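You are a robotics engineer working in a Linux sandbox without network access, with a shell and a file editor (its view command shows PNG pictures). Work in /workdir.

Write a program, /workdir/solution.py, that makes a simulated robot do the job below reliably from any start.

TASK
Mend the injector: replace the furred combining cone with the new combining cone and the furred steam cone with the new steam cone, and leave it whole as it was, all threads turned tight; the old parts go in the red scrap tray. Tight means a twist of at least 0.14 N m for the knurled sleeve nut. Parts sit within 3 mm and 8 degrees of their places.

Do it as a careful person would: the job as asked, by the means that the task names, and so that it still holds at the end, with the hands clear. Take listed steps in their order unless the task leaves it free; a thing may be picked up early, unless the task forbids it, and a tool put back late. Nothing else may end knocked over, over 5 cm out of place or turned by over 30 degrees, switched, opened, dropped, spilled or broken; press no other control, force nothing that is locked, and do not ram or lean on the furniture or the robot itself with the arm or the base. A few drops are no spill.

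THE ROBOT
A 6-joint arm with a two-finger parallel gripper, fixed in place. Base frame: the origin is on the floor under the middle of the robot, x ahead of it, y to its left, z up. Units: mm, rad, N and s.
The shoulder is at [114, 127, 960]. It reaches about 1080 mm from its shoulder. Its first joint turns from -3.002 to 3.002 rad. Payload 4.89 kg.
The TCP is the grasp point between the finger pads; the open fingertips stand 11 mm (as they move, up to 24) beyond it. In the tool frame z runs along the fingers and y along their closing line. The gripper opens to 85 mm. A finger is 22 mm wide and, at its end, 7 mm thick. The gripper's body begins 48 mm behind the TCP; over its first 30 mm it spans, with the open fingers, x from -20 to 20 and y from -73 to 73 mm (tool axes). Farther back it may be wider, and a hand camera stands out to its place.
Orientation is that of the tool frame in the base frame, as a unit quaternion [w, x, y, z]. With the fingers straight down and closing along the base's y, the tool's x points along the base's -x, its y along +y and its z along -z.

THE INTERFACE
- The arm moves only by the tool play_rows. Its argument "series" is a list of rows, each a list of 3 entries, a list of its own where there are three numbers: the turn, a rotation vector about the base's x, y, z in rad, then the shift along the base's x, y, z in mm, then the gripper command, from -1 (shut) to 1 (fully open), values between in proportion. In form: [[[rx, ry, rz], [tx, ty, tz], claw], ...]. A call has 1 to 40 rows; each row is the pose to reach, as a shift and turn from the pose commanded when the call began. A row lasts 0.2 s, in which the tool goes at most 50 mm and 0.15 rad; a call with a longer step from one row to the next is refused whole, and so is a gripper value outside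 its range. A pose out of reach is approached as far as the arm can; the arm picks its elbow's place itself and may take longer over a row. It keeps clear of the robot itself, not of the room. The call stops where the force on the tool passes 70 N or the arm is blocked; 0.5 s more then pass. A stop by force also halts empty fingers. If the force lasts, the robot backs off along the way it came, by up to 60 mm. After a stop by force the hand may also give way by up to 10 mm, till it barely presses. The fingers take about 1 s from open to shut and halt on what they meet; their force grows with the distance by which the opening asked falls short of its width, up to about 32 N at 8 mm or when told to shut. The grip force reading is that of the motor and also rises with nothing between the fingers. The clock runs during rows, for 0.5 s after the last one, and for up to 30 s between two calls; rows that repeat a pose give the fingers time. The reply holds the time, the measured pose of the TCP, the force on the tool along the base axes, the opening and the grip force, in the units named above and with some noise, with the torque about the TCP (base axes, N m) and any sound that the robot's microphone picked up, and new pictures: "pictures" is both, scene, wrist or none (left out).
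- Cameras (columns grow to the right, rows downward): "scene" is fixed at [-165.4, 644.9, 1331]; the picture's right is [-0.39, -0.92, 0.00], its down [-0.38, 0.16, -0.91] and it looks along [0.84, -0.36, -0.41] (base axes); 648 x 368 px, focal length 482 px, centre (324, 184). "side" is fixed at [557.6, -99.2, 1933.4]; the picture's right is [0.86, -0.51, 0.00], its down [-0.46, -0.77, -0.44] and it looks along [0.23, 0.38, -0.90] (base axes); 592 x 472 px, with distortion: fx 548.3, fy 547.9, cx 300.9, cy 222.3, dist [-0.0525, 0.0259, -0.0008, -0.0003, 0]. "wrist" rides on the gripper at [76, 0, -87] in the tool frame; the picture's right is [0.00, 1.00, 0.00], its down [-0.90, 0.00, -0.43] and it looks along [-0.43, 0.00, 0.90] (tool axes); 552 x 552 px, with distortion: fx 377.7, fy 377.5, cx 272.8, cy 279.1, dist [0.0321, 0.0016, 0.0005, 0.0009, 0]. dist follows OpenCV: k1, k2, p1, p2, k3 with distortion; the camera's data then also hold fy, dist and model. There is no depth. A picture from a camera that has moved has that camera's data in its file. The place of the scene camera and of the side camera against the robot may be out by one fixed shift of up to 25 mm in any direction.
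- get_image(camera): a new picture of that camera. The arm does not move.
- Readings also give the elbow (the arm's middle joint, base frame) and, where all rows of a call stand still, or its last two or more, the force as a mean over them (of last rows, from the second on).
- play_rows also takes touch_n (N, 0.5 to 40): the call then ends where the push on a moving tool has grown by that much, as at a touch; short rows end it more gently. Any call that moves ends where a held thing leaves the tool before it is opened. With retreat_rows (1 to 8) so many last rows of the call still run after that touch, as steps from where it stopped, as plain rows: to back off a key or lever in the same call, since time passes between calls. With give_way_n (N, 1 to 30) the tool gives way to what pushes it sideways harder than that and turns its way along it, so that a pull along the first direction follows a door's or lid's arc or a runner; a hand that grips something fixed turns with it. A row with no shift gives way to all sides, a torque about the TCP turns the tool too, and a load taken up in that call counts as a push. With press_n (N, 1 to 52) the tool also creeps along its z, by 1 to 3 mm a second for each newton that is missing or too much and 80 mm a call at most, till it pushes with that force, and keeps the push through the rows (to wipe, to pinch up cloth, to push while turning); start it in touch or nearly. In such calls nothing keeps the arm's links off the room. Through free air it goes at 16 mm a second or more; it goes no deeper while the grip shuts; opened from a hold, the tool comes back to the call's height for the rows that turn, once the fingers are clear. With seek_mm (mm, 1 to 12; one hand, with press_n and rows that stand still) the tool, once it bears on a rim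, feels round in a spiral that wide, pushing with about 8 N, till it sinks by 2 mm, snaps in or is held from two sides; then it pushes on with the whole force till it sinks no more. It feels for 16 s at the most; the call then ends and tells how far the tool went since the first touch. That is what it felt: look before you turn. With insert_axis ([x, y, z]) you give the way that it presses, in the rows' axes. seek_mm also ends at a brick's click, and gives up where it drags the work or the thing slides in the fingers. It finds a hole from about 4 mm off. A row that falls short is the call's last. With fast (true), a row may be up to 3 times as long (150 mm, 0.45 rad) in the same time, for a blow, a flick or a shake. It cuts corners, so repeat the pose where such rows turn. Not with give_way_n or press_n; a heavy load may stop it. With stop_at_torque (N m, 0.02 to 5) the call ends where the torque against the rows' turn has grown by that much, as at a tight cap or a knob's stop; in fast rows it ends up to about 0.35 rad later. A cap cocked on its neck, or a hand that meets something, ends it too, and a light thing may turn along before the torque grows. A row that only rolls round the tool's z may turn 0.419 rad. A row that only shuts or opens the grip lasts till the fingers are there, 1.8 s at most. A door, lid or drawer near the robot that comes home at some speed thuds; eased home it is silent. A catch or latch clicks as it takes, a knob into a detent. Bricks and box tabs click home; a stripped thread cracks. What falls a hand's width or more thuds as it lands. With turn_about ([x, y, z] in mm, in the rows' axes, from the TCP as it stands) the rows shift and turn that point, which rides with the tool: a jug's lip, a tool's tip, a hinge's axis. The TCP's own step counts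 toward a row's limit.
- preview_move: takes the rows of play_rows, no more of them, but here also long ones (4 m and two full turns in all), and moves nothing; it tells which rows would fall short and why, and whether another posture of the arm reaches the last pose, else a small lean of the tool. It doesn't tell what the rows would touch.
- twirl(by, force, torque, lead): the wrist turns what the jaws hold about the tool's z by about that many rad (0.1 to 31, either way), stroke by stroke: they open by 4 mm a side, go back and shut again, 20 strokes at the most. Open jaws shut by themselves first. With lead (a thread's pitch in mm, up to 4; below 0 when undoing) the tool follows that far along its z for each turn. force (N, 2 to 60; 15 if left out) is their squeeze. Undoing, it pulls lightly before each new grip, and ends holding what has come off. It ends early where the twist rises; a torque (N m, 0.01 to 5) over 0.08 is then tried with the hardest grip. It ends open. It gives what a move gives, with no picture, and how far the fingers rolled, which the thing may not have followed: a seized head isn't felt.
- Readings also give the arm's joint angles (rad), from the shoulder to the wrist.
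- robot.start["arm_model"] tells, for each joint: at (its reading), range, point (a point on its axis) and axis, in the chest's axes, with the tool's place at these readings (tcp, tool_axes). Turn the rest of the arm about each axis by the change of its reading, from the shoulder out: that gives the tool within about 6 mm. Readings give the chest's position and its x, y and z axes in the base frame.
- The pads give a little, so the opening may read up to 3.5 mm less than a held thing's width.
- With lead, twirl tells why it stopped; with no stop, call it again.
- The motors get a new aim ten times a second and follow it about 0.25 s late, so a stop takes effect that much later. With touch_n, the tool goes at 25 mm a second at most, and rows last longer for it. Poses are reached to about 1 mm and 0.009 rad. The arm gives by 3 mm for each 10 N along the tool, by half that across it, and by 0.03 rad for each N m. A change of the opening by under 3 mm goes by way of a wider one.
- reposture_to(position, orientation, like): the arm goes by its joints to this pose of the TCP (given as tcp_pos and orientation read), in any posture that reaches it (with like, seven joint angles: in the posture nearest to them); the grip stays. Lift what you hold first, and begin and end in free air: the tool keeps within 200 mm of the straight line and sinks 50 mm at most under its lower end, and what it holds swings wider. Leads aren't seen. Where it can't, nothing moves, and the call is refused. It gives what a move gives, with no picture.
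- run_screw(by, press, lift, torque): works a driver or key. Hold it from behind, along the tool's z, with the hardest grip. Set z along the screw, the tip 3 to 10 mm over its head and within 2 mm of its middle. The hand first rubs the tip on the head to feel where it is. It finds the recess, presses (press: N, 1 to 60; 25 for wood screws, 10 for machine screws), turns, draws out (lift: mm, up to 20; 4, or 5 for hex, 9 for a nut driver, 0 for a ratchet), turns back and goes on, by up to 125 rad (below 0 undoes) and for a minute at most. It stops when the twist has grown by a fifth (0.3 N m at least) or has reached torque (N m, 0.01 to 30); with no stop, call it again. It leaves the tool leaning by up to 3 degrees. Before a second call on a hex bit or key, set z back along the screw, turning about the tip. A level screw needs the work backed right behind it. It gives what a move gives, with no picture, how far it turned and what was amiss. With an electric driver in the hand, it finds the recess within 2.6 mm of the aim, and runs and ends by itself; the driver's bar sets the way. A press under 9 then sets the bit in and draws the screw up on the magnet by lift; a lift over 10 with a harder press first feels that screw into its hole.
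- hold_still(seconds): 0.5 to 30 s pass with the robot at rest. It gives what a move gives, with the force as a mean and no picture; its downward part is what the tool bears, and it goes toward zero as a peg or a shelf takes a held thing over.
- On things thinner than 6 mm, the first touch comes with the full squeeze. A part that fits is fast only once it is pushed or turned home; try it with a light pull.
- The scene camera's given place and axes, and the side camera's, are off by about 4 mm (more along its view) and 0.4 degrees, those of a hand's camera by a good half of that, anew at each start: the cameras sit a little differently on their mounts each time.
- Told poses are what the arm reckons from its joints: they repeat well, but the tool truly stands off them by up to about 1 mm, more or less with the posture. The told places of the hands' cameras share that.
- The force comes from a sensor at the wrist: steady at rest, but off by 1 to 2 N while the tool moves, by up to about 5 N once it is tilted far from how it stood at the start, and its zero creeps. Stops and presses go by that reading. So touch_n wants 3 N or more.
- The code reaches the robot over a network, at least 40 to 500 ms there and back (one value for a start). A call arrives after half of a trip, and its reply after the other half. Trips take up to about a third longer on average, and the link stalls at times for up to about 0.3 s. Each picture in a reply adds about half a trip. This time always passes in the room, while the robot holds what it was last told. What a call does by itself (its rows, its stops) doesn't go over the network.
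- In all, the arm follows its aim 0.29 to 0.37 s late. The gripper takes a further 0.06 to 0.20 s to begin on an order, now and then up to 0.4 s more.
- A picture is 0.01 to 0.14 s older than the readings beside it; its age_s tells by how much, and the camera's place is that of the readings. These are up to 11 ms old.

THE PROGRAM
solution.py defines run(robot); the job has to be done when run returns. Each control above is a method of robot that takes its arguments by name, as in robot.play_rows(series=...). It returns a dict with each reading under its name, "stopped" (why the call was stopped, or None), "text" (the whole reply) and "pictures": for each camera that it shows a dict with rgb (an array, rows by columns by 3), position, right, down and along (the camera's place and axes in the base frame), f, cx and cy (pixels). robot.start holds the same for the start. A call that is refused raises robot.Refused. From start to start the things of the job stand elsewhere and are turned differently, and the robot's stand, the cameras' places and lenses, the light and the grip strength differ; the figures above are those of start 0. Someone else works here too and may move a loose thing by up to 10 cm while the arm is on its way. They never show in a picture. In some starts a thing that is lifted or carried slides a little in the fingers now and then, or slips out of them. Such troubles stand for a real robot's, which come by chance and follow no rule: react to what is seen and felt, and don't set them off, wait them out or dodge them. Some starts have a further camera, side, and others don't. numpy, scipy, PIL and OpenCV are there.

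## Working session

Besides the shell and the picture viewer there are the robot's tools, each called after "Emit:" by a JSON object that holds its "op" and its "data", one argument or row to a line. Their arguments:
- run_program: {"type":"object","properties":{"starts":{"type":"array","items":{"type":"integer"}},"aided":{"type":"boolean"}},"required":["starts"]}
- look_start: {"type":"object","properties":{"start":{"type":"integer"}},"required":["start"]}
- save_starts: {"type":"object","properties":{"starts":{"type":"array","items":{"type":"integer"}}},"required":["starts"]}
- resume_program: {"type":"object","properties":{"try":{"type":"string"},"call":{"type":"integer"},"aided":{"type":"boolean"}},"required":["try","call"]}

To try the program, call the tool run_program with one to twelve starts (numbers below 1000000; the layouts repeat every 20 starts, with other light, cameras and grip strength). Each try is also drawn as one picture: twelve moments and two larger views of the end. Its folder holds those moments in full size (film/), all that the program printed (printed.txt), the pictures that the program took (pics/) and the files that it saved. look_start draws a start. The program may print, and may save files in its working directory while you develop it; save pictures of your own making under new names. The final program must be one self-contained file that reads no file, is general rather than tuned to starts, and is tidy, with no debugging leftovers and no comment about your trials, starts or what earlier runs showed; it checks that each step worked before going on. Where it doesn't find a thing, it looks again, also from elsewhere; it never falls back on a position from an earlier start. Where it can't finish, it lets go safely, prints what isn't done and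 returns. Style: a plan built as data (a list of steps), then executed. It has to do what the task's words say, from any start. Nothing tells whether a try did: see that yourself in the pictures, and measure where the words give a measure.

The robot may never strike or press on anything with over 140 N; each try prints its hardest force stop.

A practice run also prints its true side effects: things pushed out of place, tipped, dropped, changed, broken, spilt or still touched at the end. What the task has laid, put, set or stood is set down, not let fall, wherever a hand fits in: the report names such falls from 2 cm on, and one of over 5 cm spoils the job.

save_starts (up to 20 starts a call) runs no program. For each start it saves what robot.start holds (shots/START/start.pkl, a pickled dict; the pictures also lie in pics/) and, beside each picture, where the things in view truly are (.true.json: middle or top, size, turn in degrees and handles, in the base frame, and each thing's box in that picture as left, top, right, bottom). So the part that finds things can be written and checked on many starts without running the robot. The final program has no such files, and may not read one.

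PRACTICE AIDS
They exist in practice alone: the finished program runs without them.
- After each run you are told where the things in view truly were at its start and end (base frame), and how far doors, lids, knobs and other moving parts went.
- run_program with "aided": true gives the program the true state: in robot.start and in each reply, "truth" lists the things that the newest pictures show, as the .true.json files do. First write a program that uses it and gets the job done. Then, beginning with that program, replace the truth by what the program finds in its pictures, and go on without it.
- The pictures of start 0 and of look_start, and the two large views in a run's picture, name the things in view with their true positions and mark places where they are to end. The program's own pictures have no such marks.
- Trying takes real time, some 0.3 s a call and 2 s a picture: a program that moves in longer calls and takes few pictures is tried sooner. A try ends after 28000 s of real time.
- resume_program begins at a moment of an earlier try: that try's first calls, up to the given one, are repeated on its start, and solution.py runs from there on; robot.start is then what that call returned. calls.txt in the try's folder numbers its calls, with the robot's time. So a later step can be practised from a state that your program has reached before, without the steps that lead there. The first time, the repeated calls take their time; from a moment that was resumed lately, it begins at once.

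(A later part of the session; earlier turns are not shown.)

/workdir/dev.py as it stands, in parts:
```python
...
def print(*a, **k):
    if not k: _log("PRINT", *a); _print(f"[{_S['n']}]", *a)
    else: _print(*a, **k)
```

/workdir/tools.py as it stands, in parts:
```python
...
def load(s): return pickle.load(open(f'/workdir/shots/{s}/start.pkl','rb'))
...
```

```bash
cd /workdir && cat src/5_*.py
```

```text
# ---------------------------------------------------------------- choosing poses and ways

ALL_ROUND = np.arange(0, 2 * np.pi, np.pi / 12)
STEEPEST_LEAN = 0.8
WRIST_SHELL = 62 * np.vstack([spokes(UP, 8), 0.7 * (spokes(UP, 8) - UP), -UP])


def rotated(axes, vectors):
    return np.einsum("...ij,...j->...i", axes, vectors)


def fingers_at(points, axes, aside, shape):
    """Tool poses whose fingertips' edge, shut on a part's head, runs through the points, aside of its middle."""
    return ToolPose(points - axes[..., 0] * aside[:, None] - axes[..., 2] * fingertip(2 * shape.radius), axes)


def upright_grips(shape, pose):
    """Ways to grip a standing part, and how far each is off the middle of the pads."""
    yaw, lean, depth, aside = grid(ALL_ROUND, (0, 0.17, -0.17, 0.35, -0.35, 0.55, -0.55), shape.depths, (0, 6, -6)).T
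    return fingers_at(pose.at + depth[:, None] * pose.axis, tool_axes(yaw, lean), aside, shape), np.abs(aside)


def fallen_grips(shape, pose):
    """Ways to grip a part that lies or stands on its face, and how far each is from the face."""
    rolls = ALL_ROUND[:12] if is_on_end(pose) else (0, 0.2, -0.2, 0.4, -0.4)
    yaw, lean, roll, depth = grid(heading(pose.axis) + np.array([0, np.pi]), STEEPEST_LEAN * np.linspace(-1, 1, 9), rolls,
                                  shape.head * np.array([0.1, 0.35, 0.55, 0.75, 1, 1.3])).T
    axes = Rotation.from_rotvec(roll[:, None] * pose.axis).as_matrix() @ tool_axes(yaw, lean)
    tools = fingers_at(pose.at + depth[:, None] * pose.axis - 9 * UP, axes, PAD_HALF_WIDTH * np.sign(lean.round(3)), shape)
    return kept_above(tools, underside(shape, pose), shape.jaws), depth / 2


class Planner:
    """Rates candidate tool poses by the room they leave and picks the best."""

    def __init__(self, arm, reach, bench):
        self.arm, self.reach, self.bench = arm, reach, bench

    def room(self, tools, openings, target=None, headroom=0):
        """Per pose: the least margin to the things about, to full stretch and to the wrist's stop."""
        hand = hand_points(*map(round, openings))
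        posture = self.reach.posture(tools)
        shells = (posture.joints[:, :, None] + WRIST_SHELL).reshape(len(tools.tcp), -1, 3)
        padding = np.append(hand[:, 2] < -15, np.ones(shells.shape[1])).astype(np.float32)
        clearances = []
        for first in range(0, len(shells), 200):
            (tcp, axes), shell = entry(tools, slice(first, first + 200)), shells[first:first + 200]
            points = np.concatenate([tcp[:, None] + hand @ axes.transpose(0, 2, 1), shell], axis=1, dtype=np.float32)
            points[..., 2] -= 7 * padding
            clearances.append((self.bench.clearance(points, target) - 3 * padding).min(axis=1))
        slack = self.reach.posture(shifted(tools, UP * headroom)).slack
        return np.min([np.concatenate(clearances), slack - 5,
                       100 * (self.reach.roll_limit - 0.1 - np.abs(posture.roll))], axis=0)

    def ease(self, tools, room):
        """A mild liking for ample room and for a wrist that is unwound and has little to turn."""
        roll = self.reach.posture(tools).roll
        return 0.03 * np.minimum(room, 30) - 0.15 * (np.abs(roll) + np.abs(roll - self.reach.posture(self.arm.tool).roll))

    def route(self, goal):
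        """The shortest of a few ways up, round and down again that keeps clear; a load stays over the bench."""
        ends = np.array([self.reach.blendable(self.arm.tool), self.reach.blendable(goal)])
        injector = self.bench.slabs[BASE].centre
        open_air = injector - 200 * level(heading(injector))

        def cost(path):
            tightness = np.maximum(18 - self.room(shifted(path, -UP * 22), (self.arm.opening,), headroom=22), 0)
            overhang = np.maximum(60 - self.bench.area.look_up(self.bench.depth, path.tcp), 0)
            return len(path.tcp) + 0.02 * (tightness ** 2).sum() + 0.03 * bool(self.arm.load) * overhang.sum()

        ways = []
        for rise in (0, 130, 180, 240, 340):
            raised = ends.copy()
            raised[:, 2] = np.maximum(raised[:, 2], self.bench.height + rise)
            ways += [raised, raised[:1], raised[1:]]
            for pull in (0.3, 0.7):
                pulled = raised.copy()
                pulled[:, :2] += pull * (open_air[:2] - raised[:, :2])
                ways += [pulled, [raised[0], *pulled, raised[1]]]
        return min((path_through([ends[0], *way, ends[1]]) for way in ways), key=cost)

    def vantages(self, target, count):
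        """Poses from which the camera sees the target unhindered, from differing sides."""
        yaw, lean, *offset = grid(ALL_ROUND[::2], (0, 0.3, -0.3, 0.55, -0.55), (30, 75), (0, 50, -50), (75, 120)).T
        axes = tool_axes(yaw, lean)
        tools = ToolPose(target - rotated(axes, np.transpose(offset)), axes)
        sights = tools.tcp + axes @ self.arm.eye - target
        room = self.room(shifted(tools, -UP * 22), (self.arm.opening,), headroom=22)
        merit = (np.minimum(room, 18) / 4 + np.minimum(self.bench.sight_room(target + sights, target), 14) / 6
                 - np.linalg.norm(sights, axis=1) / 100 - np.abs(lean) + self.ease(tools, room))
        for _ in range(count):
            best = merit.argmax()
            yield entry(tools, best)
            merit -= 3 * np.maximum(1 - np.linalg.norm(unit(sights) - unit(sights[best]), axis=1) / 0.75, 0)

    def grasp(self, shape, pose, most_cant):
        """The best way to grip a part's head from above, so that few new grips will bring its cant down enough."""
        tools, off_centre = upright_grips(shape, pose) if is_upright(pose) else fallen_grips(shape, pose)
        along = (pose.at + np.arange(0.25, shape.head, 0.5)[:, None] * pose.axis - tools.tcp[:, None]) @ tools.axes
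        inside = fingertip(2 * shape.radius) - along[..., 2]
        gripped = ((np.abs(along[..., 0]) < PAD_HALF_WIDTH) & (inside > 1) & (inside < PAD_LENGTH)).mean(axis=1)
        cant = np.arccos(np.clip(tools.axes[..., 2] @ pose.axis, -1, 1))
        regrips = sum(cant > limit for limit in {max(most_cant, limit) for limit in (0, MOST_CANT, MOST_CANT + np.pi / 2)})
        room = self.room(tools, (2 * shape.radius, shape.jaws), middle(shape, pose), HOVER)
        usable = (room > -6) & (gripped > 0.25)
        if not usable.any():
            raise Mishap("there is no room for the fingers")
        merit = (np.minimum(room, 4.5) + np.minimum(room, 0) + 4 * np.minimum(gripped, 0.7) - 0.1 * off_centre
                 - 1.5 * cant - 0.5 * (cant > 0.05) - 4 * regrips - 8 * np.abs(tools.axes[:, 2, 1]) + self.ease(tools, room))
        return entry(tools, np.where(usable, merit, -np.inf).argmax())

    def upright(self, hold, at, opening, sweep=0.0):
        """The best pose that stands what is held at a place, with room to turn it by sweep."""
        yaw, turned = grid(ALL_ROUND, np.linspace(0, sweep, 9 if sweep else 1)).T
        tools = carrying(hold, Pose(at, -UP), level(yaw + turned))
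        room = self.room(tools, (opening,), at, HOVER / 2)
        merit = (np.minimum(room, 6) + self.ease(tools, room)).reshape(len(ALL_ROUND), -1).min(axis=1)
        return entry(tools, np.flatnonzero(turned == 0)[merit.argmax()])

    def spare_spots(self, count):
        """Points on the bare bench, near the injector and within easy reach, with much room round them."""
        near = self.bench.slabs[BASE].centre
        places = near + grid(*[np.arange(-300, 301, 8)] * 2, [0])
        slack = self.reach.posture(ToolPose(places + UP * (SLEEVE.length + HOVER), tool_axes(heading(places)))).slack
        merit = (np.minimum(self.bench.bare_radius(places), 42) + 3 * np.minimum(slack - 10, 0)
                 + np.minimum(self.bench.area.look_up(self.bench.depth, places), 100) / 6
                 - np.linalg.norm(places - near, axis=1) / 20)
        spots = []
        for _ in range(count):
            spots.append(places[merit.argmax()])
            merit[np.linalg.norm(places - spots[-1], axis=1) < 32] = -np.inf
        return spots

    def placement(self, spots):
        """The best tool pose to set what is held on one of the spots: standing, else lying handily."""
        shape, hold, options = self.arm.load.part.shape, self.arm.load.hold, []
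        for (rank, spot), angle in itertools.product(enumerate(spots), ALL_ROUND):
            closing = level(angle + np.pi / 2)
            for axis, next_axes in ((-UP, tool_axes(angle)), (level(angle), tool_axes(angle + np.pi, -STEEPEST_LEAN)),
                                    (-level(angle), tool_axes(angle, -STEEPEST_LEAN)), (UP, tool_axes(angle, -STEEPEST_LEAN))):
                tool = carrying(hold, resting(shape, spot, axis, spot[2]), closing)
                if -tool.axes[2, 2] > np.cos(MOST_CANT):
                    options.append((*tool, spot + UP * 16 - 24 * next_axes[:, 2], next_axes, {-1: 3, 0: 0, 1: -20}[axis[2]] - 0.1 * rank))
        tcp, axes, next_tcp, next_axes, liking = map(np.array, zip(*options))
        tools = kept_above(ToolPose(tcp, axes), spots[0][2], shape.jaws)
        room = self.room(tools, (2 * shape.radius, shape.jaws), headroom=HOVER)
        next_room = self.room(ToolPose(next_tcp, next_axes), (shape.jaws,), headroom=HOVER)
        merit = (2 * np.minimum(room, 4) + np.clip(next_room, -10, 20) / 3 + liking
                 - 0.2 * (tools.tcp - tcp)[:, 2] + self.ease(tools, room))
        return entry(tools, merit.argmax())
```

```bash
cd /workdir && cat src/6_*.py src/7_*.py
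```

```text
# ---------------------------------------------------------------- the job

class Job:
    """What is known of the work, and the actions that the plan is made of."""

    def __init__(self, robot):
        self.arm, self.reach = Arm(robot), Reach(robot.start)
        self.start = self.arm.tool
        self.pictures = robot.start["pictures"]
        self.optics = Optics(self.pictures["wrist"])
        self.bench = self.planner = None
        self.injector = None  # the foot of its axis
        self.stack = [BODY, OLD_COMBINING, OLD_STEAM, NUT]
        self.top = None       # height of the uppermost face on the injector, over the bench
        self.poses = {}       # of the loose parts, as last seen or put down
        self.fallen_in = set()
        self.surveys = 0

    # ------------------------------------------------------------ moving and looking

    def go(self, goal):
        if self.planner:
            self.arm.follow(self.planner.route(goal))
        else:
            self.arm.follow(path_through([self.reach.blendable(self.arm.tool), self.reach.blendable(goal)]))

    def rise(self):
        if stopped := self.arm.slide_to(self.reach.above(self.arm.tool, HOVER), 8):
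            raise Mishap(f"lifting was stopped ({stopped})")

    def look(self, goal=None):
        if goal is not None:
            self.go(goal)
        picture = self.arm.picture()
        return View(picture, self.arm.tool, self.arm.opening, self.optics)

    def adopt(self, bench):
        self.bench, self.planner = bench, Planner(self.arm, self.reach, bench)
        foot = bench.slabs[BASE].centre
        if self.injector is None or np.linalg.norm(foot - self.injector) > 5:
            self.injector = foot
        for part, pose in self.poses.items():
            self.note(part, pose)

    def survey(self, centre, height):
        """Views of the bench from a row of stations high over it; each survey stands somewhere else."""
        along = (0, 65, -65)[self.surveys % 3]
        self.surveys += 1
        distance = np.hypot(*centre[:2])
        stations = []
        for offset, lean in ((260, 0), (130, 0.22), (0, 0), (-130, 0.22), (-260, 0)):
            yaw = heading(centre) + (offset + along) / distance
            place = min(distance - 90, 760) * level(yaw) + UP * (height + TALL + 45)
            stations.append(ToolPose(place, tool_axes(yaw, lean)))
        if not self.arm.load:
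            self.arm.set_opening(0)
        if heading(self.arm.tool.tcp) < heading(centre):
            stations.reverse()
        return [self.look(station) for station in stations]

    def spot_face(self, view, shape, guess, reach):
        spot, clarity = spot_rings(view, shape, guess, reach)
        if clarity < LEAST_CLARITY:
            raise Mishap("a part is no longer where it was")
        return spot

    def sight_injector(self):
        """Look down on the top of the injector, and follow it if it has shifted."""
        face = self.injector + UP * self.top
        self.arm.set_opening(45)
        spot = self.spot_face(self.look(ToolPose(face + UP * HOVER, tool_axes(heading(face)))), self.stack[-1].shape, face, 6)
        if np.linalg.norm(spot - face) > 1.5:
            self.injector = self.injector + spot - face

    def feel_top(self, highest, force=None):
        """Touch the top of the injector with shut fingers, and press on it if asked; gives its z."""
        self.arm.set_opening(0)
        tips = Hold(np.array([0, 0, fingertip(0)]), 0.0)
        goal = self.planner.upright(tips, self.injector + UP * highest, 0)
        self.go(self.reach.above(goal, 12))
        if not self.arm.feel_to(shifted(goal, -UP * min(highest - CASTING.seat + 4, 62)), 1.5):
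            raise Mishap("the injector is no longer where it was")
        height = held_pose(self.arm.tool, tips).at[2]
        if force:
            self.arm.press(force)
            self.arm.slide_to(shifted(self.arm.tool, UP * 6), 3)
            self.arm.feel_to(shifted(self.arm.tool, -UP * 12), 1.5)
            height = held_pose(self.arm.tool, tips).at[2]
        self.rise()
        return height

    def note(self, part, pose):
        """Enter a loose part in the map."""
        centre = middle(part.shape, pose)
        radius = part.shape.radius if is_on_end(pose) else part.shape.length / 2
        self.poses[part] = pose
        self.bench.forget_loose(centre, part.shape.length / 2)
        self.bench.loose.append(Post(np.append(centre[:2], np.concatenate(outline(part.shape, pose))[:, 2].max()), radius + 1))

    def others(self, part):
        return self.bench.fixtures + [(other.shape, pose) for other, pose in self.poses.items() if other is not part]

    def inspect(self, part, spot):
        """The exact pose of the part near a spot, or None if something else lies there."""
        views = [self.look(goal) for goal in self.planner.vantages(spot, 3)]
        floors, others = self.bench.floors(spot), self.others(part)
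        pose, overlap = fit_part(views, part, spot, floors, others)
        rivals = [rival for rival in PARTS if rival.colour == part.colour and rival not in (part, *self.poses, *self.stack)]
        least = LEAST_OVERLAP - 0.1 * (floors.max() >= self.bench.height + BASE.height)  # brass mirrors the blue base
        if overlap < max([least] + [fit_part(views, rival, spot, floors, others)[1] for rival in rivals]):
            return None
        if part is NUT:
            pose = right_way_round(views, pose)
        if is_upright(pose):
            spots = [spot_rings(view, part.shape, pose.at, 3)[0] for view in views]
            face, miss = triangulate(views, spots, pose.at[2], 0.5)
            pose = Pose(face, -UP) if miss < 1 else pose
        return pose

    def likely_spots(self, part):
        """The survey's patches of the part's colour that may be the part, the likeliest first."""
        rated, others = [], self.others(part)
        for spot in self.bench.spots(part.colour, others):
            overlap = fit_part(self.bench.views, part, spot, self.bench.floors(spot), others)[1]
            if overlap > 0.2:
                rated.append((overlap - np.linalg.norm(spot - self.injector) / 1000, spot))
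        return [spot for _, spot in sorted(rated, key=lambda rating: -rating[0])]

    def on_injector(self, part):
        return part is self.stack[-1] or self.top > self.stack[-1].shape.seat + 4

    def locate(self, part):
        """The pose of a part that is on the injector, where it was last, or among the survey's patches."""
        if self.on_injector(part):
            return Pose(self.injector + UP * self.top, -UP)
        known = self.poses.pop(part, None)
        for spot in [middle(part.shape, known)] if known else self.likely_spots(part)[:4]:
            if pose := self.inspect(part, spot):
                self.note(part, pose)
                return pose
        raise Mishap(f"the {part.name} was not found")

    # ------------------------------------------------------------ handling parts

    def last_look(self, part, pose):
        """Make sure from right over a standing part that it is still there, and correct its place."""
        tool = self.arm.tool
        if not is_upright(pose) or self.bench.sight_room(tool.tcp + tool.axes @ self.arm.eye, pose.at) < 0:
            return pose
        return Pose(self.spot_face(self.look(), part.shape, pose.at, 6), pose.axis)

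    def pick(self, part, seen, most_cant):
        shape, threaded = part.shape, part is NUT and self.on_injector(part)
        self.poses.pop(part, None)
        if threaded:
            hold = Hold(np.array([0, 0, fingertip(2 * shape.radius) - shape.depths[0]]), 0.0)
            grasp = self.planner.upright(hold, seen.at, shape.jaws, STROKE)
        else:
            grasp = self.planner.grasp(shape, seen, most_cant)
        self.arm.set_opening(shape.jaws)
        self.go(self.reach.above(grasp, HOVER))
        pose = self.last_look(part, seen)
        grasp = shifted(grasp, pose.at - seen.at)
        if threaded:
            self.injector = self.injector + pose.at - seen.at
        if self.arm.feel_to(shifted(grasp, UP * 4), 4) or self.arm.feel_to(grasp, 1.5):
            if self.arm.tool.tcp[2] > grasp.tcp[2] + 3:
                raise Mishap(f"the fingers met something on the way to the {part.name}")
            self.arm.slide_to(shifted(self.arm.tool, UP * 1.5), 1.5)
        hold = hold_of(self.arm.tool, pose)
        self.arm.set_opening(0)
        if not self.arm.spans(part, 1.6):
            self.arm.set_opening(max(shape.jaws, self.arm.opening + 6))
            raise Mishap(f"the fingers did not close on the {part.name}")
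        if threaded:
            self.undo_thread()
        self.arm.load = Load(part, hold)
        self.bench.forget_loose(middle(shape, pose), shape.length / 2)
        if part is self.stack[-1]:
            self.stack.pop()
        self.top = self.stack[-1].shape.seat
        self.rise()

    def feel_axis(self):
        """The gripped nut centres the hand on the injector's axis, along the line on which the fingers close."""
        closing = self.arm.tool.axes[:, 1] * (1, 1, 0)
        self.injector = self.injector + closing * ((self.arm.tool.tcp - self.injector) @ closing)

    def turn_nut(self, height, angle, rows, **options):
        """Turn the gripped nut, following its thread from a height; gives why it stopped, or None."""
        self.feel_axis()
        stopped = self.arm.roll(np.append(self.injector[:2], height), angle, angle * THREAD_LEAD, rows, **options)
        self.feel_axis()
        return stopped

    def grip_anew(self, height, angle):
        """Let go of the nut, wind the hand back by an angle and grip again at a height."""
        self.arm.set_opening(SLEEVE.jaws + 2)
        self.arm.roll(np.append(self.injector[:2], height), angle, 0, int(abs(angle) / 0.38) + 2)
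        self.arm.set_opening(0)

    def undo_thread(self):
        """Unscrew the gripped nut until a light pull lifts it."""
        height = self.arm.tool.tcp[2]
        for _ in range(MOST_STROKES):
            self.turn_nut(height, STROKE, 16)
            if self.arm.gives_to_pull():
                return
            height += STROKE * THREAD_LEAD
            self.grip_anew(height, -STROKE)
        self.arm.set_opening(SLEEVE.jaws)
        raise Mishap("the sleeve nut does not come off")

    def tighten_thread(self):
        """Screw the gripped nut down until it is snug and has then stopped two slow turns; tells whether it has."""
        height, unwound, stops = self.arm.tool.tcp[2], self.reach.posture(self.arm.tool).roll, 0
        for _ in range(MOST_STROKES):
            angle, torque = (0.58, TIGHT_TORQUE) if stops else (STROKE, SNUG_TORQUE)
            stops = stops + 1 if self.turn_nut(height - SCREWING_PUSH, -angle, 40, stop_at_torque=torque) else 0
            if stops == 3:
                self.turn_nut(height - SCREWING_PUSH, -LAST_NIP, 8)
                return True
            self.grip_anew(height, self.reach.posture(self.arm.tool).roll - unwound)
        return False

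    def lower(self, goal, margin):
        """Bring the held part over a goal and down until it bears, slowly over the last stretch."""
        self.go(self.reach.above(goal, HOVER))
        if not (self.arm.feel_to(shifted(goal, UP * margin), 4) or self.arm.feel_to(shifted(goal, -UP * 8), 1.5)):
            raise Mishap(f"the {self.arm.load.part.name} met nothing to rest on")

    def release(self):
        self.arm.set_opening(self.arm.load.part.shape.jaws)
        self.rise()

    def set_down(self, goal):
        part, hold = self.arm.load
        self.lower(goal, 14)
        if self.arm.tool.tcp[2] > goal.tcp[2] + 14:
            raise Mishap(f"something is in the way of the {part.name}")
        self.note(part, held_pose(goal, hold))
        self.release()

    def put_aside(self):
        self.set_down(self.planner.placement(self.planner.spare_spots(24)))

    def take(self, part, most_cant):
        """Get the part into the hand at no more than this cant, setting it down in between if need be."""
        for _ in range(4):
            self.pick(part, self.locate(part), most_cant)
            if abs(self.arm.load.hold.cant) <= most_cant:
                return
            self.put_aside()
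        raise Mishap(f"the {part.name} could not be gripped the right way round")

    def bring_onto_injector(self, part, most_cant, way_in, sweep=0.0):
        """Fetch the part and press it lightly onto the injector; if it was left there askew, start afresh."""
        if self.on_injector(part):
            self.park(part)
        self.sight_injector()
        self.take(part, most_cant)
        goal = self.planner.upright(self.arm.load.hold, self.injector + UP * part.shape.seat, part.shape.jaws, sweep)
        self.lower(goal, way_in + 8)
        self.arm.press(SEATING_FORCE)
        if self.arm.tool.tcp[2] > goal.tcp[2] + way_in - 2:
            self.arm.press(SEATING_FORCE, seek_mm=4)
        if self.arm.tool.tcp[2] > goal.tcp[2] + way_in - 2:
            raise Mishap(f"the {part.name} does not go on")

    def check_seated(self, part, force=None):
        self.top = self.feel_top(part.shape.seat + 10, force) - self.bench.height
        if abs(self.top - part.shape.seat) > 1.5:
            raise Mishap(f"the {part.name} sits {self.top - part.shape.seat:+.1f} mm off its seat")
        self.stack.append(part)

    # ------------------------------------------------------------ steps

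    def find_bench(self):
        """Look out over the room, first where the scene camera points, until tray and injector show."""
        camera = self.pictures["scene"]
        aim = heading(np.array(camera["position"]) + 1100 * np.array(camera["along"]))
        self.arm.set_opening(0)
        views, area, heights = [], Area(np.zeros(3), 1300, 5), self.start.tcp[2] - np.arange(180, 520, 7)
        for turn in (0.05, 0.25, 0.45, 0.7, -0.2, -0.5, -0.8, -1.1, 1.0, 1.3, 1.6):
            yaw = np.clip(aim + turn, -2.5, 2.5)
            views.append(self.look(ToolPose(620 * level(yaw) + UP * (self.start.tcp[2] + 60), tool_axes(yaw, 0.3))))
            height = len(views) > 2 and find_bench_height(views, area, heights)
            if height and (base := find_slab(views, BASE, area, height)):
                views = self.survey(base.centre, height + 10)
                height = find_bench_height(views, Area(base.centre, 480, 3), height + np.arange(-42, 43, 3)) or height
                return self.adopt(Bench(views, base.centre, height))
        raise Mishap("the injector and the scrap tray were not found")

    def calibrate(self):
        """Learn the camera's mount and the bench's height by viewing and touching the sleeve nut."""
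        face, outward = self.injector + UP * SLEEVE.seat, heading(self.injector)
        views, spots = [], []
        self.arm.set_opening(45)
        for turn, height, inward in ((0, 110, 50), (1.5, 100, 40), (1.5, 50, 10), (0, 50, 10), (-1.5, 50, 10), (-1.5, 100, 40)):
            views.append(self.look(ToolPose(face + UP * height - inward * level(outward), tool_axes(outward + turn))))
            spots.append(self.spot_face(views[-1], SLEEVE, face, 16 if len(views) < 3 else 9))
            face = triangulate(views, spots, face[2], 5)[0]
        pixels = [view.pixels(spot) for view, spot in zip(views, spots)]
        face = solve_mount(views, pixels, face, 20)[0]
        self.injector = face - UP * SLEEVE.seat
        face[2] = self.feel_top(SLEEVE.seat + 8)
        face, misfit = solve_mount(views, pixels, face, 0.2)
        if misfit > 1:
            self.optics.mount[:] = 0
            raise Mishap("the views of the sleeve nut disagree")
        for view in self.bench.views:
            view.place_camera()
        self.injector, self.top = face - UP * SLEEVE.seat, SLEEVE.seat
        self.adopt(Bench(self.bench.views, self.injector, self.injector[2]))

    def park(self, part):
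        self.take(part, np.pi)
        self.put_aside()

    def scrap(self, part):
        """Stand the part in the tray; if it has fallen in there, make one try to set it down properly."""
        pose = self.locate(part)
        if self.bench.in_tray(middle(part.shape, pose)):
            if part in self.fallen_in:
                return
            self.fallen_in.add(part)
        self.pick(part, pose, np.pi)
        goal = self.planner.placement(self.bench.tray_spots())
        spot = middle(part.shape, held_pose(goal, self.arm.load.hold))
        if self.look(self.reach.above(goal, HOVER)).share("red", np.append(spot[:2], self.bench.height) + 26 * spokes(UP, 32)) < 0.6:
            raise Mishap("the scrap tray has been moved")
        self.set_down(goal)
        if self.look().share("furred", spot + grid(*[np.arange(-24, 25, 2)] * 2, [0])) < 0.015:
            raise Mishap(f"the {part.name} does not show in the tray")

    def fit(self, part):
        self.bring_onto_injector(part, MOST_CANT, part.shape.length - part.shape.head)
        self.release()
        self.check_seated(part, SEATING_FORCE)

    def screw_on(self, part):
        self.bring_onto_injector(part, 0.06, 16, -STROKE)
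        self.arm.load = None
        tight = self.tighten_thread()
        self.arm.set_opening(part.shape.jaws)
        self.rise()
        if not tight:
            raise Mishap(f"the {part.name} does not come tight")
        self.check_seated(part)

    def withdraw(self):
        """Leave the hand empty and clear of the work."""
        if self.bench:
            self.rise()
            if self.arm.load:
                self.put_aside()
            yaw = heading(self.injector)
            self.go(ToolPose(self.injector - 220 * level(yaw) + UP * (TALL + 20), tool_axes(yaw)))

    def regroup(self):
        """After a mishap: back off, find out afresh where everything is and empty the hand."""
        if self.bench:
            self.rise()
            self.adopt(Bench(self.survey(self.injector, self.bench.height), self.injector, self.bench.height, self.bench))
            if self.arm.load:
                self.put_aside()
            if self.top is not None:
                self.top = self.feel_top(self.stack[-1].shape.seat + 45) - self.bench.height

# ---------------------------------------------------------------- the plan

Step = namedtuple("Step", "text action arguments")

PLAN = [
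    Step("find the injector and map the bench", Job.find_bench, ()),
    Step("calibrate the wrist camera", Job.calibrate, ()),
    Step("find the new combining cone", Job.locate, (NEW_COMBINING,)),
    Step("find the new steam cone", Job.locate, (NEW_STEAM,)),
    Step("unscrew the sleeve nut and stand it aside", Job.park, (NUT,)),
    Step("put the furred steam cone in the scrap tray", Job.scrap, (OLD_STEAM,)),
    Step("put the furred combining cone in the scrap tray", Job.scrap, (OLD_COMBINING,)),
    Step("fit the new combining cone", Job.fit, (NEW_COMBINING,)),
    Step("fit the new steam cone", Job.fit, (NEW_STEAM,)),
    Step("screw the sleeve nut on tight", Job.screw_on, (NUT,)),
    Step("take the hand clear", Job.withdraw, ()),
]


def carry_out(job, step):
    """Try a step until it has worked, looking afresh after each mishap; tells whether it has."""
    for attempt in range(ATTEMPTS):
        try:
            if attempt:
                job.regroup()
            step.action(job, *step.arguments)
            return True
        except Mishap as mishap:
            print(f"{step.text}: {mishap}")
    return False


def run(robot):
    job = Job(robot)
    for index, step in enumerate(PLAN):
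        if not carry_out(job, step):
            carry_out(job, PLAN[-1])
            print("Not done: " + "; ".join(left.text for left in PLAN[index:]))
            return
    print("The injector is mended.")
```

```bash
cd /workdir && cat dev.py fault2.py probe.py build.sh lg p1.py; ls runs | tail -30
```

```text
# ================================================================ development logging
import pickle as _pk, time as _tm
np.set_printoptions(precision=2, suppress=True, linewidth=220)
_S = {"n": 0, "truth": {}, "job": None, "t": 0}
def _log(*a):
    with open("log.txt", "a") as f: print(*a, file=f)
def _fmt(x):
    if isinstance(x, (Part, Slab)): return x.name
    if isinstance(x, Shape): return f"shape{x.length}"
    if isinstance(x, ToolPose):
        if x.tcp.ndim > 1: return f"path[{len(x.tcp)}]"
        return f"<{x.tcp.round(1)} yaw{np.degrees(heading(x.axes[:,1])-np.pi/2):.0f} tilt{np.degrees(np.arccos(np.clip(-x.axes[2,2],-1,1))):.0f}>"
    if isinstance(x, View): return f"v{x._n}"
    if isinstance(x, Hold): return f"Hold({x.at.round(2)},{np.degrees(x.cant):.1f}deg)"
    if isinstance(x, (list, tuple)): return "(" + ", ".join(map(_fmt, x[:7])) + ")"
    if isinstance(x, (float, np.floating)): return f"{x:.3f}"
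    if isinstance(x, Area) or (isinstance(x, np.ndarray) and x.size > 12): return ""
    if isinstance(x, (Job, Planner, Bench, Arm)) or callable(x): return ""
    return str(x)
def _trace(owner, name, enter=False):
    f = owner[name] if isinstance(owner, dict) else getattr(owner, name)
    def g(*a, **k):
        if enter: _log(f"== {name}", _fmt(a))
        t = _tm.process_time(); r = f(*a, **k)
        if not enter: _log(f"   . {name}", _fmt(a), "->", _fmt(r), f"[{_tm.process_time()-t:.1f}s]" if _tm.process_time()-t > 0.5 else "")
        return r
    owner.__setitem__(name, g) if isinstance(owner, dict) else setattr(owner, name, g)
for _n in ("spot_rings", "triangulate", "solve_mount", "fit_part", "find_bench_height", "right_way_round"): _trace(globals(), _n)
for _n in ("grasp", "upright", "placement"): _trace(Planner, _n)
_trace(View, "share")
for _n in ("pick", "survey", "sight_injector", "inspect", "set_down", "bring_onto_injector", "check_seated", "regroup", "withdraw"): _trace(Job, _n, True)
for _n in ("feel_top", "last_look"): _trace(Job, _n)
_view_init = View.__init__
def _vi(self, picture, tool, opening, optics):
    _view_init(self, picture, tool, opening, optics); self._n = _S["n"]
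    _pk.dump(dict(pic={**picture, "rgb": cv2.imencode(".png", picture["rgb"])[1]}, tool=tuple(tool), opening=opening, mount=optics.mount.copy(), cast=optics.cast, truth=dict(_S["truth"])), open(f"v{self._n}.pkl", "wb"))
View.__init__ = _vi
_adopt = Job.adopt
def _ad(self, bench):
    _adopt(self, bench)
    _log("   . bench", bench.height, {s.name: p and (p.centre[:2].round(1).tolist(), round(float(np.degrees(p.yaw)))) for s, p in bench.slabs.items()}, [p.top.round().tolist() for p in bench.loose], "mount", self.optics.mount * [1, 1, 1, 1e3, 1e3, 1e3], "views", [v._n for v in bench.views])
Job.adopt = _ad
_route = Planner.route
def _rt(self, goal):
    p = _route(self, goal); r = self.room(p, (self.arm.opening,))
    if self.arm.load and len(p.tcp) > 2: _log("   . carry rows", len(p.tcp), "top", p.tcp[:, 2].max().round())
    if r.min() < 3: _log("   ! route room", r.min().round(0), "at", r.argmin(), "of", len(r))
    return p
Planner.route = _rt
_room = Planner.grasp
def _gr(self, shape, pose, most):
    g = _room(self, shape, pose, most)
    _log("   . room", self.room(ToolPose(g.tcp[None], g.axes[None]), (2 * shape.radius, shape.jaws), middle(shape, pose), HOVER), _fmt(hold_of(g, pose)))
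    return g
Planner.grasp = _gr
_cmd = Arm.command
def _c(self, control, **k):
    r = _cmd(self, control, **k); R = self.reading; _S["n"] += 1
    o = {a: b for a, b in k.items() if a not in ("series", "insert_axis")}
    tr = ""
    if R.get("pictures") and R.get("truth"):
        _S["truth"].update({t["name"]: t for t in R["truth"]})
        if self.load:
            for t in R["truth"]:
                if t["name"].endswith(self.load.part.name):
                    _log("   . TRUE HOLD middle", ((np.array(t["centre"]) - self.tool.tcp) @ self.tool.axes).round(1), "believed", (self.load.hold.at + held_axis(self.load.hold.cant) * self.load.part.shape.length / 2).round(1), "tilt", t["tilt"], "believed", round(float(np.degrees(np.arccos(np.clip(-held_pose(self.tool, self.load.hold).axis[2], -1, 1))))))
        tr = "|| " + " ".join(f"[{t['name'].replace(' cone','').replace('knurled sleeve ','').replace('combining','comb')} {t['centre']} t{t['tilt']}]" for t in R["truth"] if t["name"].endswith(("cone", "sleeve nut", "injector body")) and "centre" in t)
    extra = " ".join(l for l in R["text"].split("\n") if not l.startswith(("chest", "elbow", "joint", "orient", "t:", "tcp", "ft_", "gripper", "grasp", "mean", "stopped", "pictures", "wrist")))[:260]
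    _log(f"{_S['n']} t{R['t']:.0f} {control[:4]}{len(k.get('series', ''))} {o or ''} {_fmt(self.tool)} roll{R['joint angles'][-1]:.2f} w{R['gripper_width']} F{R['ft_force']} T{R['ft_torque'][2]}", ("STOP " + r[:70]) if r else "", extra, tr)
    return r
Arm.command = _c
_co = carry_out
def carry_out(job, step):
    _log("#####", step.text); return _co(job, step)
_print = print
def print(*a, **k):
    if not k: _log("PRINT", *a); _print(f"[{_S['n']}]", *a)
    else: _print(*a, **k)


_lower = Job.lower
def _lo(self, goal, margin):
    F = _S.setdefault("fault", None)
    if F is None:
        rng = np.random.default_rng(int(self.arm.robot.start["pictures"]["scene"]["rgb"].astype(np.int64).sum()))
        F = _S["fault"] = {"rng": rng, "left": [PARTS[i] for i in rng.choice(5, 2, replace=False, p=[.3, .15, .15, .2, .2])]}
        _log("   . FAULTS", [p.name for p in F["left"]])
    load, rng = self.arm.load, F["rng"]
    if load.part in F["left"]:
        F["left"].remove(load.part)
        b = self.bench
        for _ in range(200):
            slab = [TRAY, BASE, BASE, BOARD][rng.integers(4)]
            if not b.slabs[slab]: continue
            spot = b.slabs[slab].points(rng.uniform(-0.62, 0.62, 2) * (slab.length, slab.width))
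            if b.area.look_up(b.depth, spot) < 70: continue
            tool = ToolPose(spot + UP * (slab.height + rng.uniform(75, 115)), tool_axes(heading(spot) + rng.uniform(-1.5, 1.5), rng.uniform(-0.5, 0.5)))
            if self.planner.room(ToolPose(tool.tcp[None] - UP * 22, tool.axes[None]), (40,), headroom=30)[0] > 8: break
        self.go(tool)
        self.arm.set_opening(load.part.shape.jaws); self.arm.set_opening(0); self.arm.load = load
        print("INJECTED DROP", load.part.name, slab.name, self.arm.tool.tcp.round())
        self.arm.play([Arm.STILL])
    return _lower(self, goal, margin)
Job.lower = _lo


def _probe(self):
    face = self.injector + UP * SLEEVE.seat
    hold = Hold(np.array([0, 0, fingertip(27) - 30]), 0.0)
    grasp = self.planner.upright(hold, face, SLEEVE.jaws, 1.0)
    self.arm.set_opening(SLEEVE.jaws); self.go(self.reach.above(grasp, HOVER)); self.arm.slide_to(grasp, 4); self.arm.set_opening(0)
    h = self.arm.tool.tcp[2]; held = 0; r0 = self.reach.posture(self.arm.tool).roll
    for tq in (0.12, 0.145, 0.17, 0.195, 0.22):
        if not self.turn_nut(h - 3, 0.45, 40, stop_at_torque=tq): break
        held = tq
        self.grip_anew(h, self.reach.posture(self.arm.tool).roll - r0)
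    print("PROBE held", held)
    self.arm.set_opening(SLEEVE.jaws); self.rise()
PLAN.insert(-1, Step("probe", _probe, ()))
#!/bin/bash
cd /workdir; cat src/[1-7]*.py > solution.py
for x in "$@"; do cat $x.py >> solution.py; done
python3 -c "import ast;ast.parse(open('solution.py').read())" && wc -l solution.py
#!/usr/bin/env python3
# lg run from to [t]  -> compact log
import sys,re,glob
run,a,b=sys.argv[1],int(sys.argv[2]),int(sys.argv[3]); opt=sys.argv[4] if len(sys.argv)>4 else ''
n=0
for l in open(f'/workdir/runs/{run}/log.txt'):
    l=l.rstrip(); m=re.match(r'(\d+) t',l)
    if m: n=int(m[1])
    if not a<=n<=b: continue
    if m:
        l,_,tr=l.partition('||')
        l=l.replace("{'pictures': 'wrist'}",'PIC').replace('the force on the tool changed by as much as was ask','touch').replace('stopped in ','').replace("{'touch_n': 4}",'T4')
        if 'q' in opt and not any(k in l for k in ('STOP','press','T4')) and not ('PIC' in l and 't' in opt): continue
        if 'q' in opt and re.search(r' 120[3-6]\.|  ?124[3-6]\.',l) and 'STOP' not in l: continue
        if 'f' not in opt: l=re.sub(r' F\[.*?\]','',l)
        if 't' in opt:
            key=sys.argv[5] if len(sys.argv)>5 else ''
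            l+=' '.join(x for x in re.findall(r'\[[a-z ]+ \[.*?\] t\d+\]',tr) if key in x).replace('.0','')
    elif 'q' in opt and any(k in l for k in ('spot_rings','. upright')): continue
    l=re.sub(r'fit_part \(\((v\d+).*?\), ([a-z ]+),.*->',r'fit_part \1 \2 ->',l)
    l=re.sub(r' +',' ',l).replace('(, ','(').replace('[ ','[')
    print(l[:230])
import re
def sub(f, a, b, n=1):
    p=f'/workdir/src/{f}'; import glob; p=glob.glob(p+'*')[0]; s=open(p).read()
    assert s.count(a)>=1, (f, a[:60])
    assert n==0 or s.count(a)==n, (f, a[:60], s.count(a))
    open(p,'w').write(s.replace(a,b))
def between(f, a, b, new):
    import glob; p=glob.glob(f'/workdir/src/{f}*')[0]; s=open(p).read()
    i=s.index(a); j=s.index(b,i+1) if b else len(s)
    open(p,'w').write(s[:i]+new+s[j:])
016_start13
016_start2
016_start3
016_start6
016_start8
017_start15
017_start16
017_start18
017_start19
017_start26
017_start30
017_start33
017_start51
018_start20
018_start21
018_start22
018_start23
018_start24
018_start27
018_start28
018_start29
019_start27
020_start32
020_start34
020_start35
020_start36
020_start37
020_start38
020_start39
020_start40
```

```bash
cd /workdir && grep -n "unscrew\|furred steam cone in" runs/020_start32/log.txt | head; ./lg 020_start32 28 70 ft "injector body"
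```

```text
90:##### unscrew the sleeve nut and stand it aside
136:PRINT unscrew the sleeve nut and stand it aside: the sleeve nut slipped out of the fingers
181:PRINT unscrew the sleeve nut and stand it aside: the sleeve nut slipped out of the fingers
220:PRINT unscrew the sleeve nut and stand it aside: the fingers met something on the way to the sleeve nut
260:PRINT unscrew the sleeve nut and stand it aside: the fingers met something on the way to the sleeve nut
299:PRINT unscrew the sleeve nut and stand it aside: the fingers met something on the way to the sleeve nut
338:PRINT unscrew the sleeve nut and stand it aside: the fingers met something on the way to the sleeve nut
377:PRINT unscrew the sleeve nut and stand it aside: the fingers met something on the way to the sleeve nut
416:PRINT unscrew the sleeve nut and stand it aside: the fingers met something on the way to the sleeve nut
420:PRINT Not done: unscrew the sleeve nut and stand it aside; put the furred steam cone in the scrap tray; put the furred combining cone in the scrap tray; fit the new combining cone; fit the new steam cone; screw the sleeve nut on tight; probe; take the hand clear
28 t51 play1 PIC <[543.1 616.2 1025.1] yaw-37 tilt0> roll1.39 w45.6 F[-0.4, 0.0, 0.3] T0.0 [injector body [549, 624, 899] t0]
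 . spot_rings (v28, shape42, [549.61 623.59 975.48], 9) -> ([547.69 622.78 975.48], 0.304)
 . triangulate ((v20, v22, v24, v26, v28), ([549.19 622.65 975.9 ], [550.03 624.21 975.9 ], [548.83 624.92 974.54], [549.44 622.56 975.56], [547.69 622.78 975.48]), 975.480, 5) -> ([549.24 623.38 975.43], 1.576)
29 t53 play3 <[522.7 593.4 1075.2] yaw-37 tilt0> roll1.38 w45.6 F[-0.2, -0.2, -0.3] T-0.02
30 t54 play1 PIC <[522.7 593.5 1075.1] yaw-37 tilt0> roll1.38 w45.6 F[0.4, 0.0, -0.1] T-0.02 [injector body [549, 624, 899] t0]
 . spot_rings (v30, shape42, [549.24 623.38 975.43], 9) -> ([548.09 623.03 975.43], 0.334)
 . triangulate ((v20, v22, v24, v26, v28, v30), ([549.19 622.65 975.9 ], [550.03 624.21 975.9 ], [548.83 624.92 974.54], [549.44 622.56 975.56], [547.69 622.78 975.48], [548.09 623.03 975.43]), 975.433, 5) -> ([549.09 623.34 975.2
 . solve_mount ((v20, v22, v24, v26, v28, v30), ([271.93 326.49], [194.74 261.1 ], [251.13 304.51], [270.95 319.75], [292.61 302.49], [346.64 260.8 ]), [549.09 623.34 975.28], 20) -> ([548.37 623.48 977.67], 0.179)
31 t55 play1 <[522.7 593.5 1075.2] yaw-37 tilt0> roll1.38 w0.0 F[0.4, -0.4, 0.0] T-0.01
 . upright (Hold([0. 0. 24.23],0.0deg), [548.37 623.48 985.67], 0) -> <[548.4 623.5 1009.9] yaw-30 tilt0>
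32 t57 play3 <[548.5 623.6 1022.2] yaw-30 tilt0> roll1.26 w0.0 F[-0.3, -0.4, 0.5] T-0.01
33 t62 play39 T4 <[548.3 623.4 996.3] yaw-30 tilt0> roll1.26 w0.0 F[0.1, -0.3, 1.1] T-0.01 STOP row 22: touch
34 t64 play8 <[548.2 623.2 1048.3] yaw-30 tilt0> roll1.26 w0.0 F[-0.2, 0.2, -0.1] T-0.01
 . feel_top (120) -> 972.065
 . solve_mount ((v20, v22, v24, v26, v28, v30), ([271.93 326.49], [194.74 261.1 ], [251.13 304.51], [270.95 319.75], [292.61 302.49], [346.64 260.8 ]), [548.37 623.48 972.07], 0.200) -> ([548.39 623.51 972.09], 0.176)
 . bench 860.0887922570478 {'scrap tray': ([438.8, 754.8], 151), 'injector base': ([549.0, 624.1], 95), 'cone board': ([685.7, 500.1], 151)} [[520.0, 510.0, 892.0], [570.0, 454.0, 896.0], [396.0, 930.0, 896.0]] mount [1.18 -1.26 5
##### find the new combining cone
 . fit_part v9 new combining cone -> (([520.73 510.65 860.09], [0. 0. 1.]), 0.681)
 . fit_part v9 new combining cone -> (([569.93 453.6 888.09], [0. 0. -1.]), 0.855)
 . fit_part v9 new combining cone -> (([394.08 929.61 888.09], [0. 0. -1.]), 0.601)
== inspect (new combining cone, [569.68 454.1 878.09])
35 t67 play8 <[644.8 453.7 953.3] yaw0 tilt0> roll0.47 w0.0 F[0.3, 0.3, 0.4] T0.01
36 t68 play1 PIC <[644.6 454. 953. ] yaw0 tilt0> roll0.47 w0.0 F[0.2, 0.0, 0.2] T0.0 [injector body [549, 624, 899] t0]
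37 t70 play6 <[556.4 454.4 957.7] yaw-0 tilt32> roll0.58 w0.0 F[0.0, 0.4, 0.1] T-0.01
38 t72 play1 PIC <[556.4 454.3 957.8] yaw-0 tilt32> roll0.58 w0.0 F[-0.1, 0.5, 0.2] T-0.01 [injector body [549, 624, 899] t0]
39 t75 play13 <[563. 442.2 957.5] yaw60 tilt32> roll-0.57 w0.0 F[-0.8, 1.1, 1.2] T-0.07
40 t76 play1 PIC <[562.9 442.2 957.5] yaw60 tilt32> roll-0.57 w0.0 F[-0.6, 1.0, 1.2] T-0.06 [injector body [549, 624, 899] t0]
 . fit_part v36 new combining cone -> (([570.43 453.85 888.09], [0. 0. -1.]), 0.920)
 . fit_part v36 new steam cone -> (([572.71 455.52 888.21], [-0.32 -0.22 -0.92]), 0.723)
 . spot_rings (v36, shape28, [570.43 453.85 888.09], 3) -> ([570.53 453.84 888.09], 0.310)
 . spot_rings (v38, shape28, [570.43 453.85 888.09], 3) -> ([569.84 454. 888.09], 0.183)
 . spot_rings (v40, shape28, [570.43 453.85 888.09], 3) -> ([570.25 453.91 888.09], 0.186)
 . triangulate ((v36, v38, v40), ([570.53 453.84 888.09], [569.84 454. 888.09], [570.25 453.91 888.09]), 888.089, 0.500) -> ([570.37 453.96 887.89], 0.199)
##### find the new steam cone
 . fit_part v9 new steam cone -> (([520.23 510.15 882.09], [0. 0. -1.]), 0.843)
 . fit_part v9 new steam cone -> (([387.96 942.36 866.09], [0.85 -0.52 0. ]), 0.493)
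== inspect (new steam cone, [519.73 509.65 874.09])
41 t78 play6 <[534.1 535.8 949.2] yaw60 tilt0> roll-0.39 w0.0 F[0.0, -0.6, -0.2] T-0.01
42 t80 play1 PIC <[534.4 535.6 949.2] yaw60 tilt0> roll-0.39 w0.0 F[-0.4, -0.5, 0.0] T-0.01 [injector body [549, 624, 899] t0]
43 t82 play9 <[483.2 545.7 953.9] yaw30 tilt31> roll0.20 w0.0 F[-0.3, 1.0, 0.4] T-0.04
44 t83 play1 PIC <[483.3 545.6 953.8] yaw30 tilt31> roll0.20 w0.0 F[-0.6, 0.5, 0.6] T-0.03 [injector body [549, 624, 899] t0]
45 t88 play18 <[522.9 504.9 954.2] yaw-60 tilt17> roll1.79 w0.0 F[-0.2, 0.1, -0.4] T0.0
46 t89 play1 PIC <[522.9 505. 954.3] yaw-60 tilt17> roll1.79 w0.0 F[-0.4, 0.0, -0.6] T0.01 [injector body [549, 624, 899] t0]
 . fit_part v42 new steam cone -> (([520.73 510.4 882.09], [0. 0. -1.]), 0.918)
 . spot_rings (v42, shape22, [520.73 510.4 882.09], 3) -> ([520.23 509.97 882.09], 0.153)
 . spot_rings (v44, shape22, [520.73 510.4 882.09], 3) -> ([520.36 510.47 882.09], 0.206)
 . spot_rings (v46, shape22, [520.73 510.4 882.09], 3) -> ([521.09 510.85 882.09], 0.205)
 . triangulate ((v42, v44, v46), ([520.23 509.97 882.09], [520.36 510.47 882.09], [521.09 510.85 882.09]), 882.089, 0.500) -> ([520.76 510.42 881.75], 0.576)
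##### unscrew the sleeve nut and stand it aside
== pick (sleeve nut, ([548.39 623.51 972.09], [-0. -0. -1.]), 3.142)
 . upright (Hold([0. 0. -8.08],0.0deg), [548.39 623.51 972.09], 35.200, 4.400) -> <[548.4 623.5 964. ] yaw-105 tilt0>
47 t90 play1 <[522.9 505. 954.3] yaw-60 tilt17> roll1.79 w34.8 F[-0.3, 0.0, -0.5] T0.02
48 t94 play14 <[548.2 623.4 1016.1] yaw-105 tilt0> roll2.57 w34.8 F[-0.4, -0.1, 0.3] T0.0
49 t95 play1 PIC <[548.2 623.4 1016.1] yaw-105 tilt0> roll2.57 w34.8 F[-0.8, 0.0, 0.3] T0.0 [injector body [549, 624, 899] t0]
 . spot_rings (v49, shape42, [548.39 623.51 972.09], 6) -> ([548.4 623.75 972.09], 0.359)
 . last_look (sleeve nut, ([548.39 623.51 972.09], [-0. -0. -1.])) -> ([548.4 623.75 972.09], [-0. -0. -1.])
50 t99 play14 T4 <[548.5 623.6 968.1] yaw-105 tilt0> roll2.57 w34.8 F[-0.7, -0.2, 0.1] T0.01
51 t100 play4 T4 <[548.8 623.4 963.9] yaw-105 tilt0> roll2.57 w34.8 F[0.0, -0.2, 0.0] T0.02
52 t102 play1 <[549.2 623.3 963.9] yaw-105 tilt0> roll2.57 w27.6 F[1.7, -0.2, 0.5] T0.03
53 t106 play16 <[548.8 623.7 964.7] yaw-213 tilt0> roll-1.83 w27.2 F[0.0, 3.1, 0.1] T-0.04
54 t107 play3 <[548.8 623.8 964.7] yaw-213 tilt0> roll-1.83 w27.2 F[0.3, 3.2, -5.3] T-0.04
55 t108 play1 <[548.8 623.8 964.7] yaw-213 tilt0> roll-1.83 w27.2 F[0.3, 3.1, 0.5] T-0.05
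56 t109 play1 <[549.1 622.7 964.7] yaw-213 tilt0> roll-1.83 w37.6 F[-0.5, 0.2, 0.0] T-0.01
57 t113 play13 <[549.1 622.7 964.5] yaw-105 tilt0> roll2.57 w37.6 F[-0.9, -0.2, 0.1] T-0.02
58 t114 play1 <[549. 622.7 964.4] yaw-105 tilt0> roll2.57 w28.0 F[-0.6, -0.1, 0.1] T-0.03
59 t118 play16 <[548.4 624. 965.1] yaw-213 tilt0> roll-1.83 w28.0 F[-2.6, 2.2, -0.3] T-0.06
60 t119 play3 <[548.4 624. 965.1] yaw-213 tilt0> roll-1.84 w28.0 F[-2.1, 3.1, -7.4] T-0.06
61 t120 play1 <[548.4 624. 965.1] yaw-213 tilt0> roll-1.84 w28.0 F[-2.8, 2.8, 0.1] T-0.04
62 t122 play1 <[549.5 623. 964.8] yaw-213 tilt0> roll-1.83 w37.2 F[-0.3, -0.1, 0.0] T-0.01
63 t126 play13 <[549.5 622.9 964.8] yaw-105 tilt0> roll2.57 w37.2 F[-0.3, 0.2, 0.0] T-0.01
64 t128 play1 <[549.1 623. 964.8] yaw-105 tilt0> roll2.57 w27.6 F[-2.1, 0.3, 0.4] T-0.02
65 t132 play16 <[548.7 623.9 965.8] yaw-213 tilt0> roll-1.83 w27.6 F[-0.5, 2.4, -0.2] T-0.04
66 t133 play3 <[548.7 623.9 965.9] yaw-213 tilt0> roll-1.83 w27.6 F[-2.3, 2.7, -7.6] T-0.05
67 t134 play1 <[548.7 623.9 965.9] yaw-213 tilt0> roll-1.83 w27.6 F[-2.7, 2.1, -0.2] T-0.04
68 t135 play1 <[550. 623. 965.7] yaw-213 tilt0> roll-1.83 w37.6 F[-0.2, -0.1, -0.2] T-0.01
69 t139 play13 <[550.1 622.7 965.7] yaw-105 tilt0> roll2.57 w37.6 F[0.0, -0.3, 0.0] T-0.02
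70 t140 play1 <[548.8 623. 965.8] yaw-105 tilt0> roll2.57 w27.6 F[-1.0, 0.3, -0.4] T0.0
```

```bash
cd /workdir && cat > t40.py <<'E'
import pickle,glob,sys,re
for run in sys.argv[1:]:
    last=None
    for n in sorted(int(re.search(r'v(\d+)',f.split('/')[-1])[1]) for f in glob.glob(f'runs/{run}/v*.pkl')):
        t=pickle.load(open(f'runs/{run}/v{n}.pkl','rb'))['truth']
        b=t.get('injector body')
        if b:
            cur=(b['centre'],b.get('turn'),b.get('yaw'))
            if cur!=last: print(run,n,b); last=cur
E
python3 t40.py 020_start32; ./lg 020_start32 70 125 qt "injector body" | cut -c1-200
```

```text
020_start32 3 {'name': 'injector body', 'centre': [549.0, 624.0, 899.0], 'size': [110.0, 80.0, 79.0], 'yaw': -85.0, 'tilt': 0, 'foot_top_z': [860.0, 939.0]}
020_start32 121 {'name': 'injector body', 'centre': [550.0, 623.0, 899.0], 'size': [110.0, 80.0, 79.0], 'yaw': -69.0, 'tilt': 0, 'foot_top_z': [860.0, 939.0]}
85 t173 play8 <[549.5 622.9 1023.8] yaw-213 tilt0> roll-1.83 w0.0 T-0.03 STOP row 8: the held thing left the tool; the commanded pose is
PRINT unscrew the sleeve nut and stand it aside: the sleeve nut slipped out of the fingers
== regroup ()
== survey ([549.07 623.19 860.09], 860.089)
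 . bench 860.0887922570478 {'scrap tray': ([438.8, 755.1], 150), 'injector base': ([548.9, 624.4], 95), 'cone board': ([685.5, 500.3], 151)} [[396.0, 930.0, 896.0], [570.0, 454.0, 888.0], [521.0, 510.
101 t207 play39 T4 <[548.8 623.7 1000.3] yaw45 tilt0> roll-0.05 w0.0 T0.02 STOP row 29: touch
 . feel_top (152) -> 976.065
== pick (sleeve nut, ([549.07 623.19 976.07], [-0. -0. -1.]), 3.142)
105 t217 play1 PIC <[549.2 622.9 1020.6] yaw-90 tilt0> roll2.30 w34.8 T0.01 [injector body [549, 624, 899] t0]
 . last_look (sleeve nut, ([549.07 623.19 976.07], [-0. -0. -1.])) -> ([549.07 623.59 976.07], [-0. -0. -1.])
106 t221 play14 T4 <[549.2 623.5 972. ] yaw-90 tilt1> roll2.31 w34.8 T0.02
107 t222 play4 T4 <[549.2 623.4 967.7] yaw-90 tilt0> roll2.30 w34.8 T0.0
 . placement (([640.89 644.4 860.09], [664.89 620.4 860.09], [696.89 604.4 860.09], [464.89 628.4 860.09], [720.89 580.4 860.09], [432.89 644.4 860.09], [560.89 724.4 860.09])) -> <[664.7 620.5 893.7]
== set_down (<[664.7 620.5 893.7] yaw-210 tilt0>)
 . FAULTS ['sleeve nut', 'new steam cone']
 . carry rows 30 top 1100.0
PRINT INJECTED DROP sleeve nut scrap tray [456. 716. 986.]
PRINT unscrew the sleeve nut and stand it aside: the sleeve nut slipped out of the fingers
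== regroup ()
== survey ([549.21 623.33 860.09], 860.089)
```

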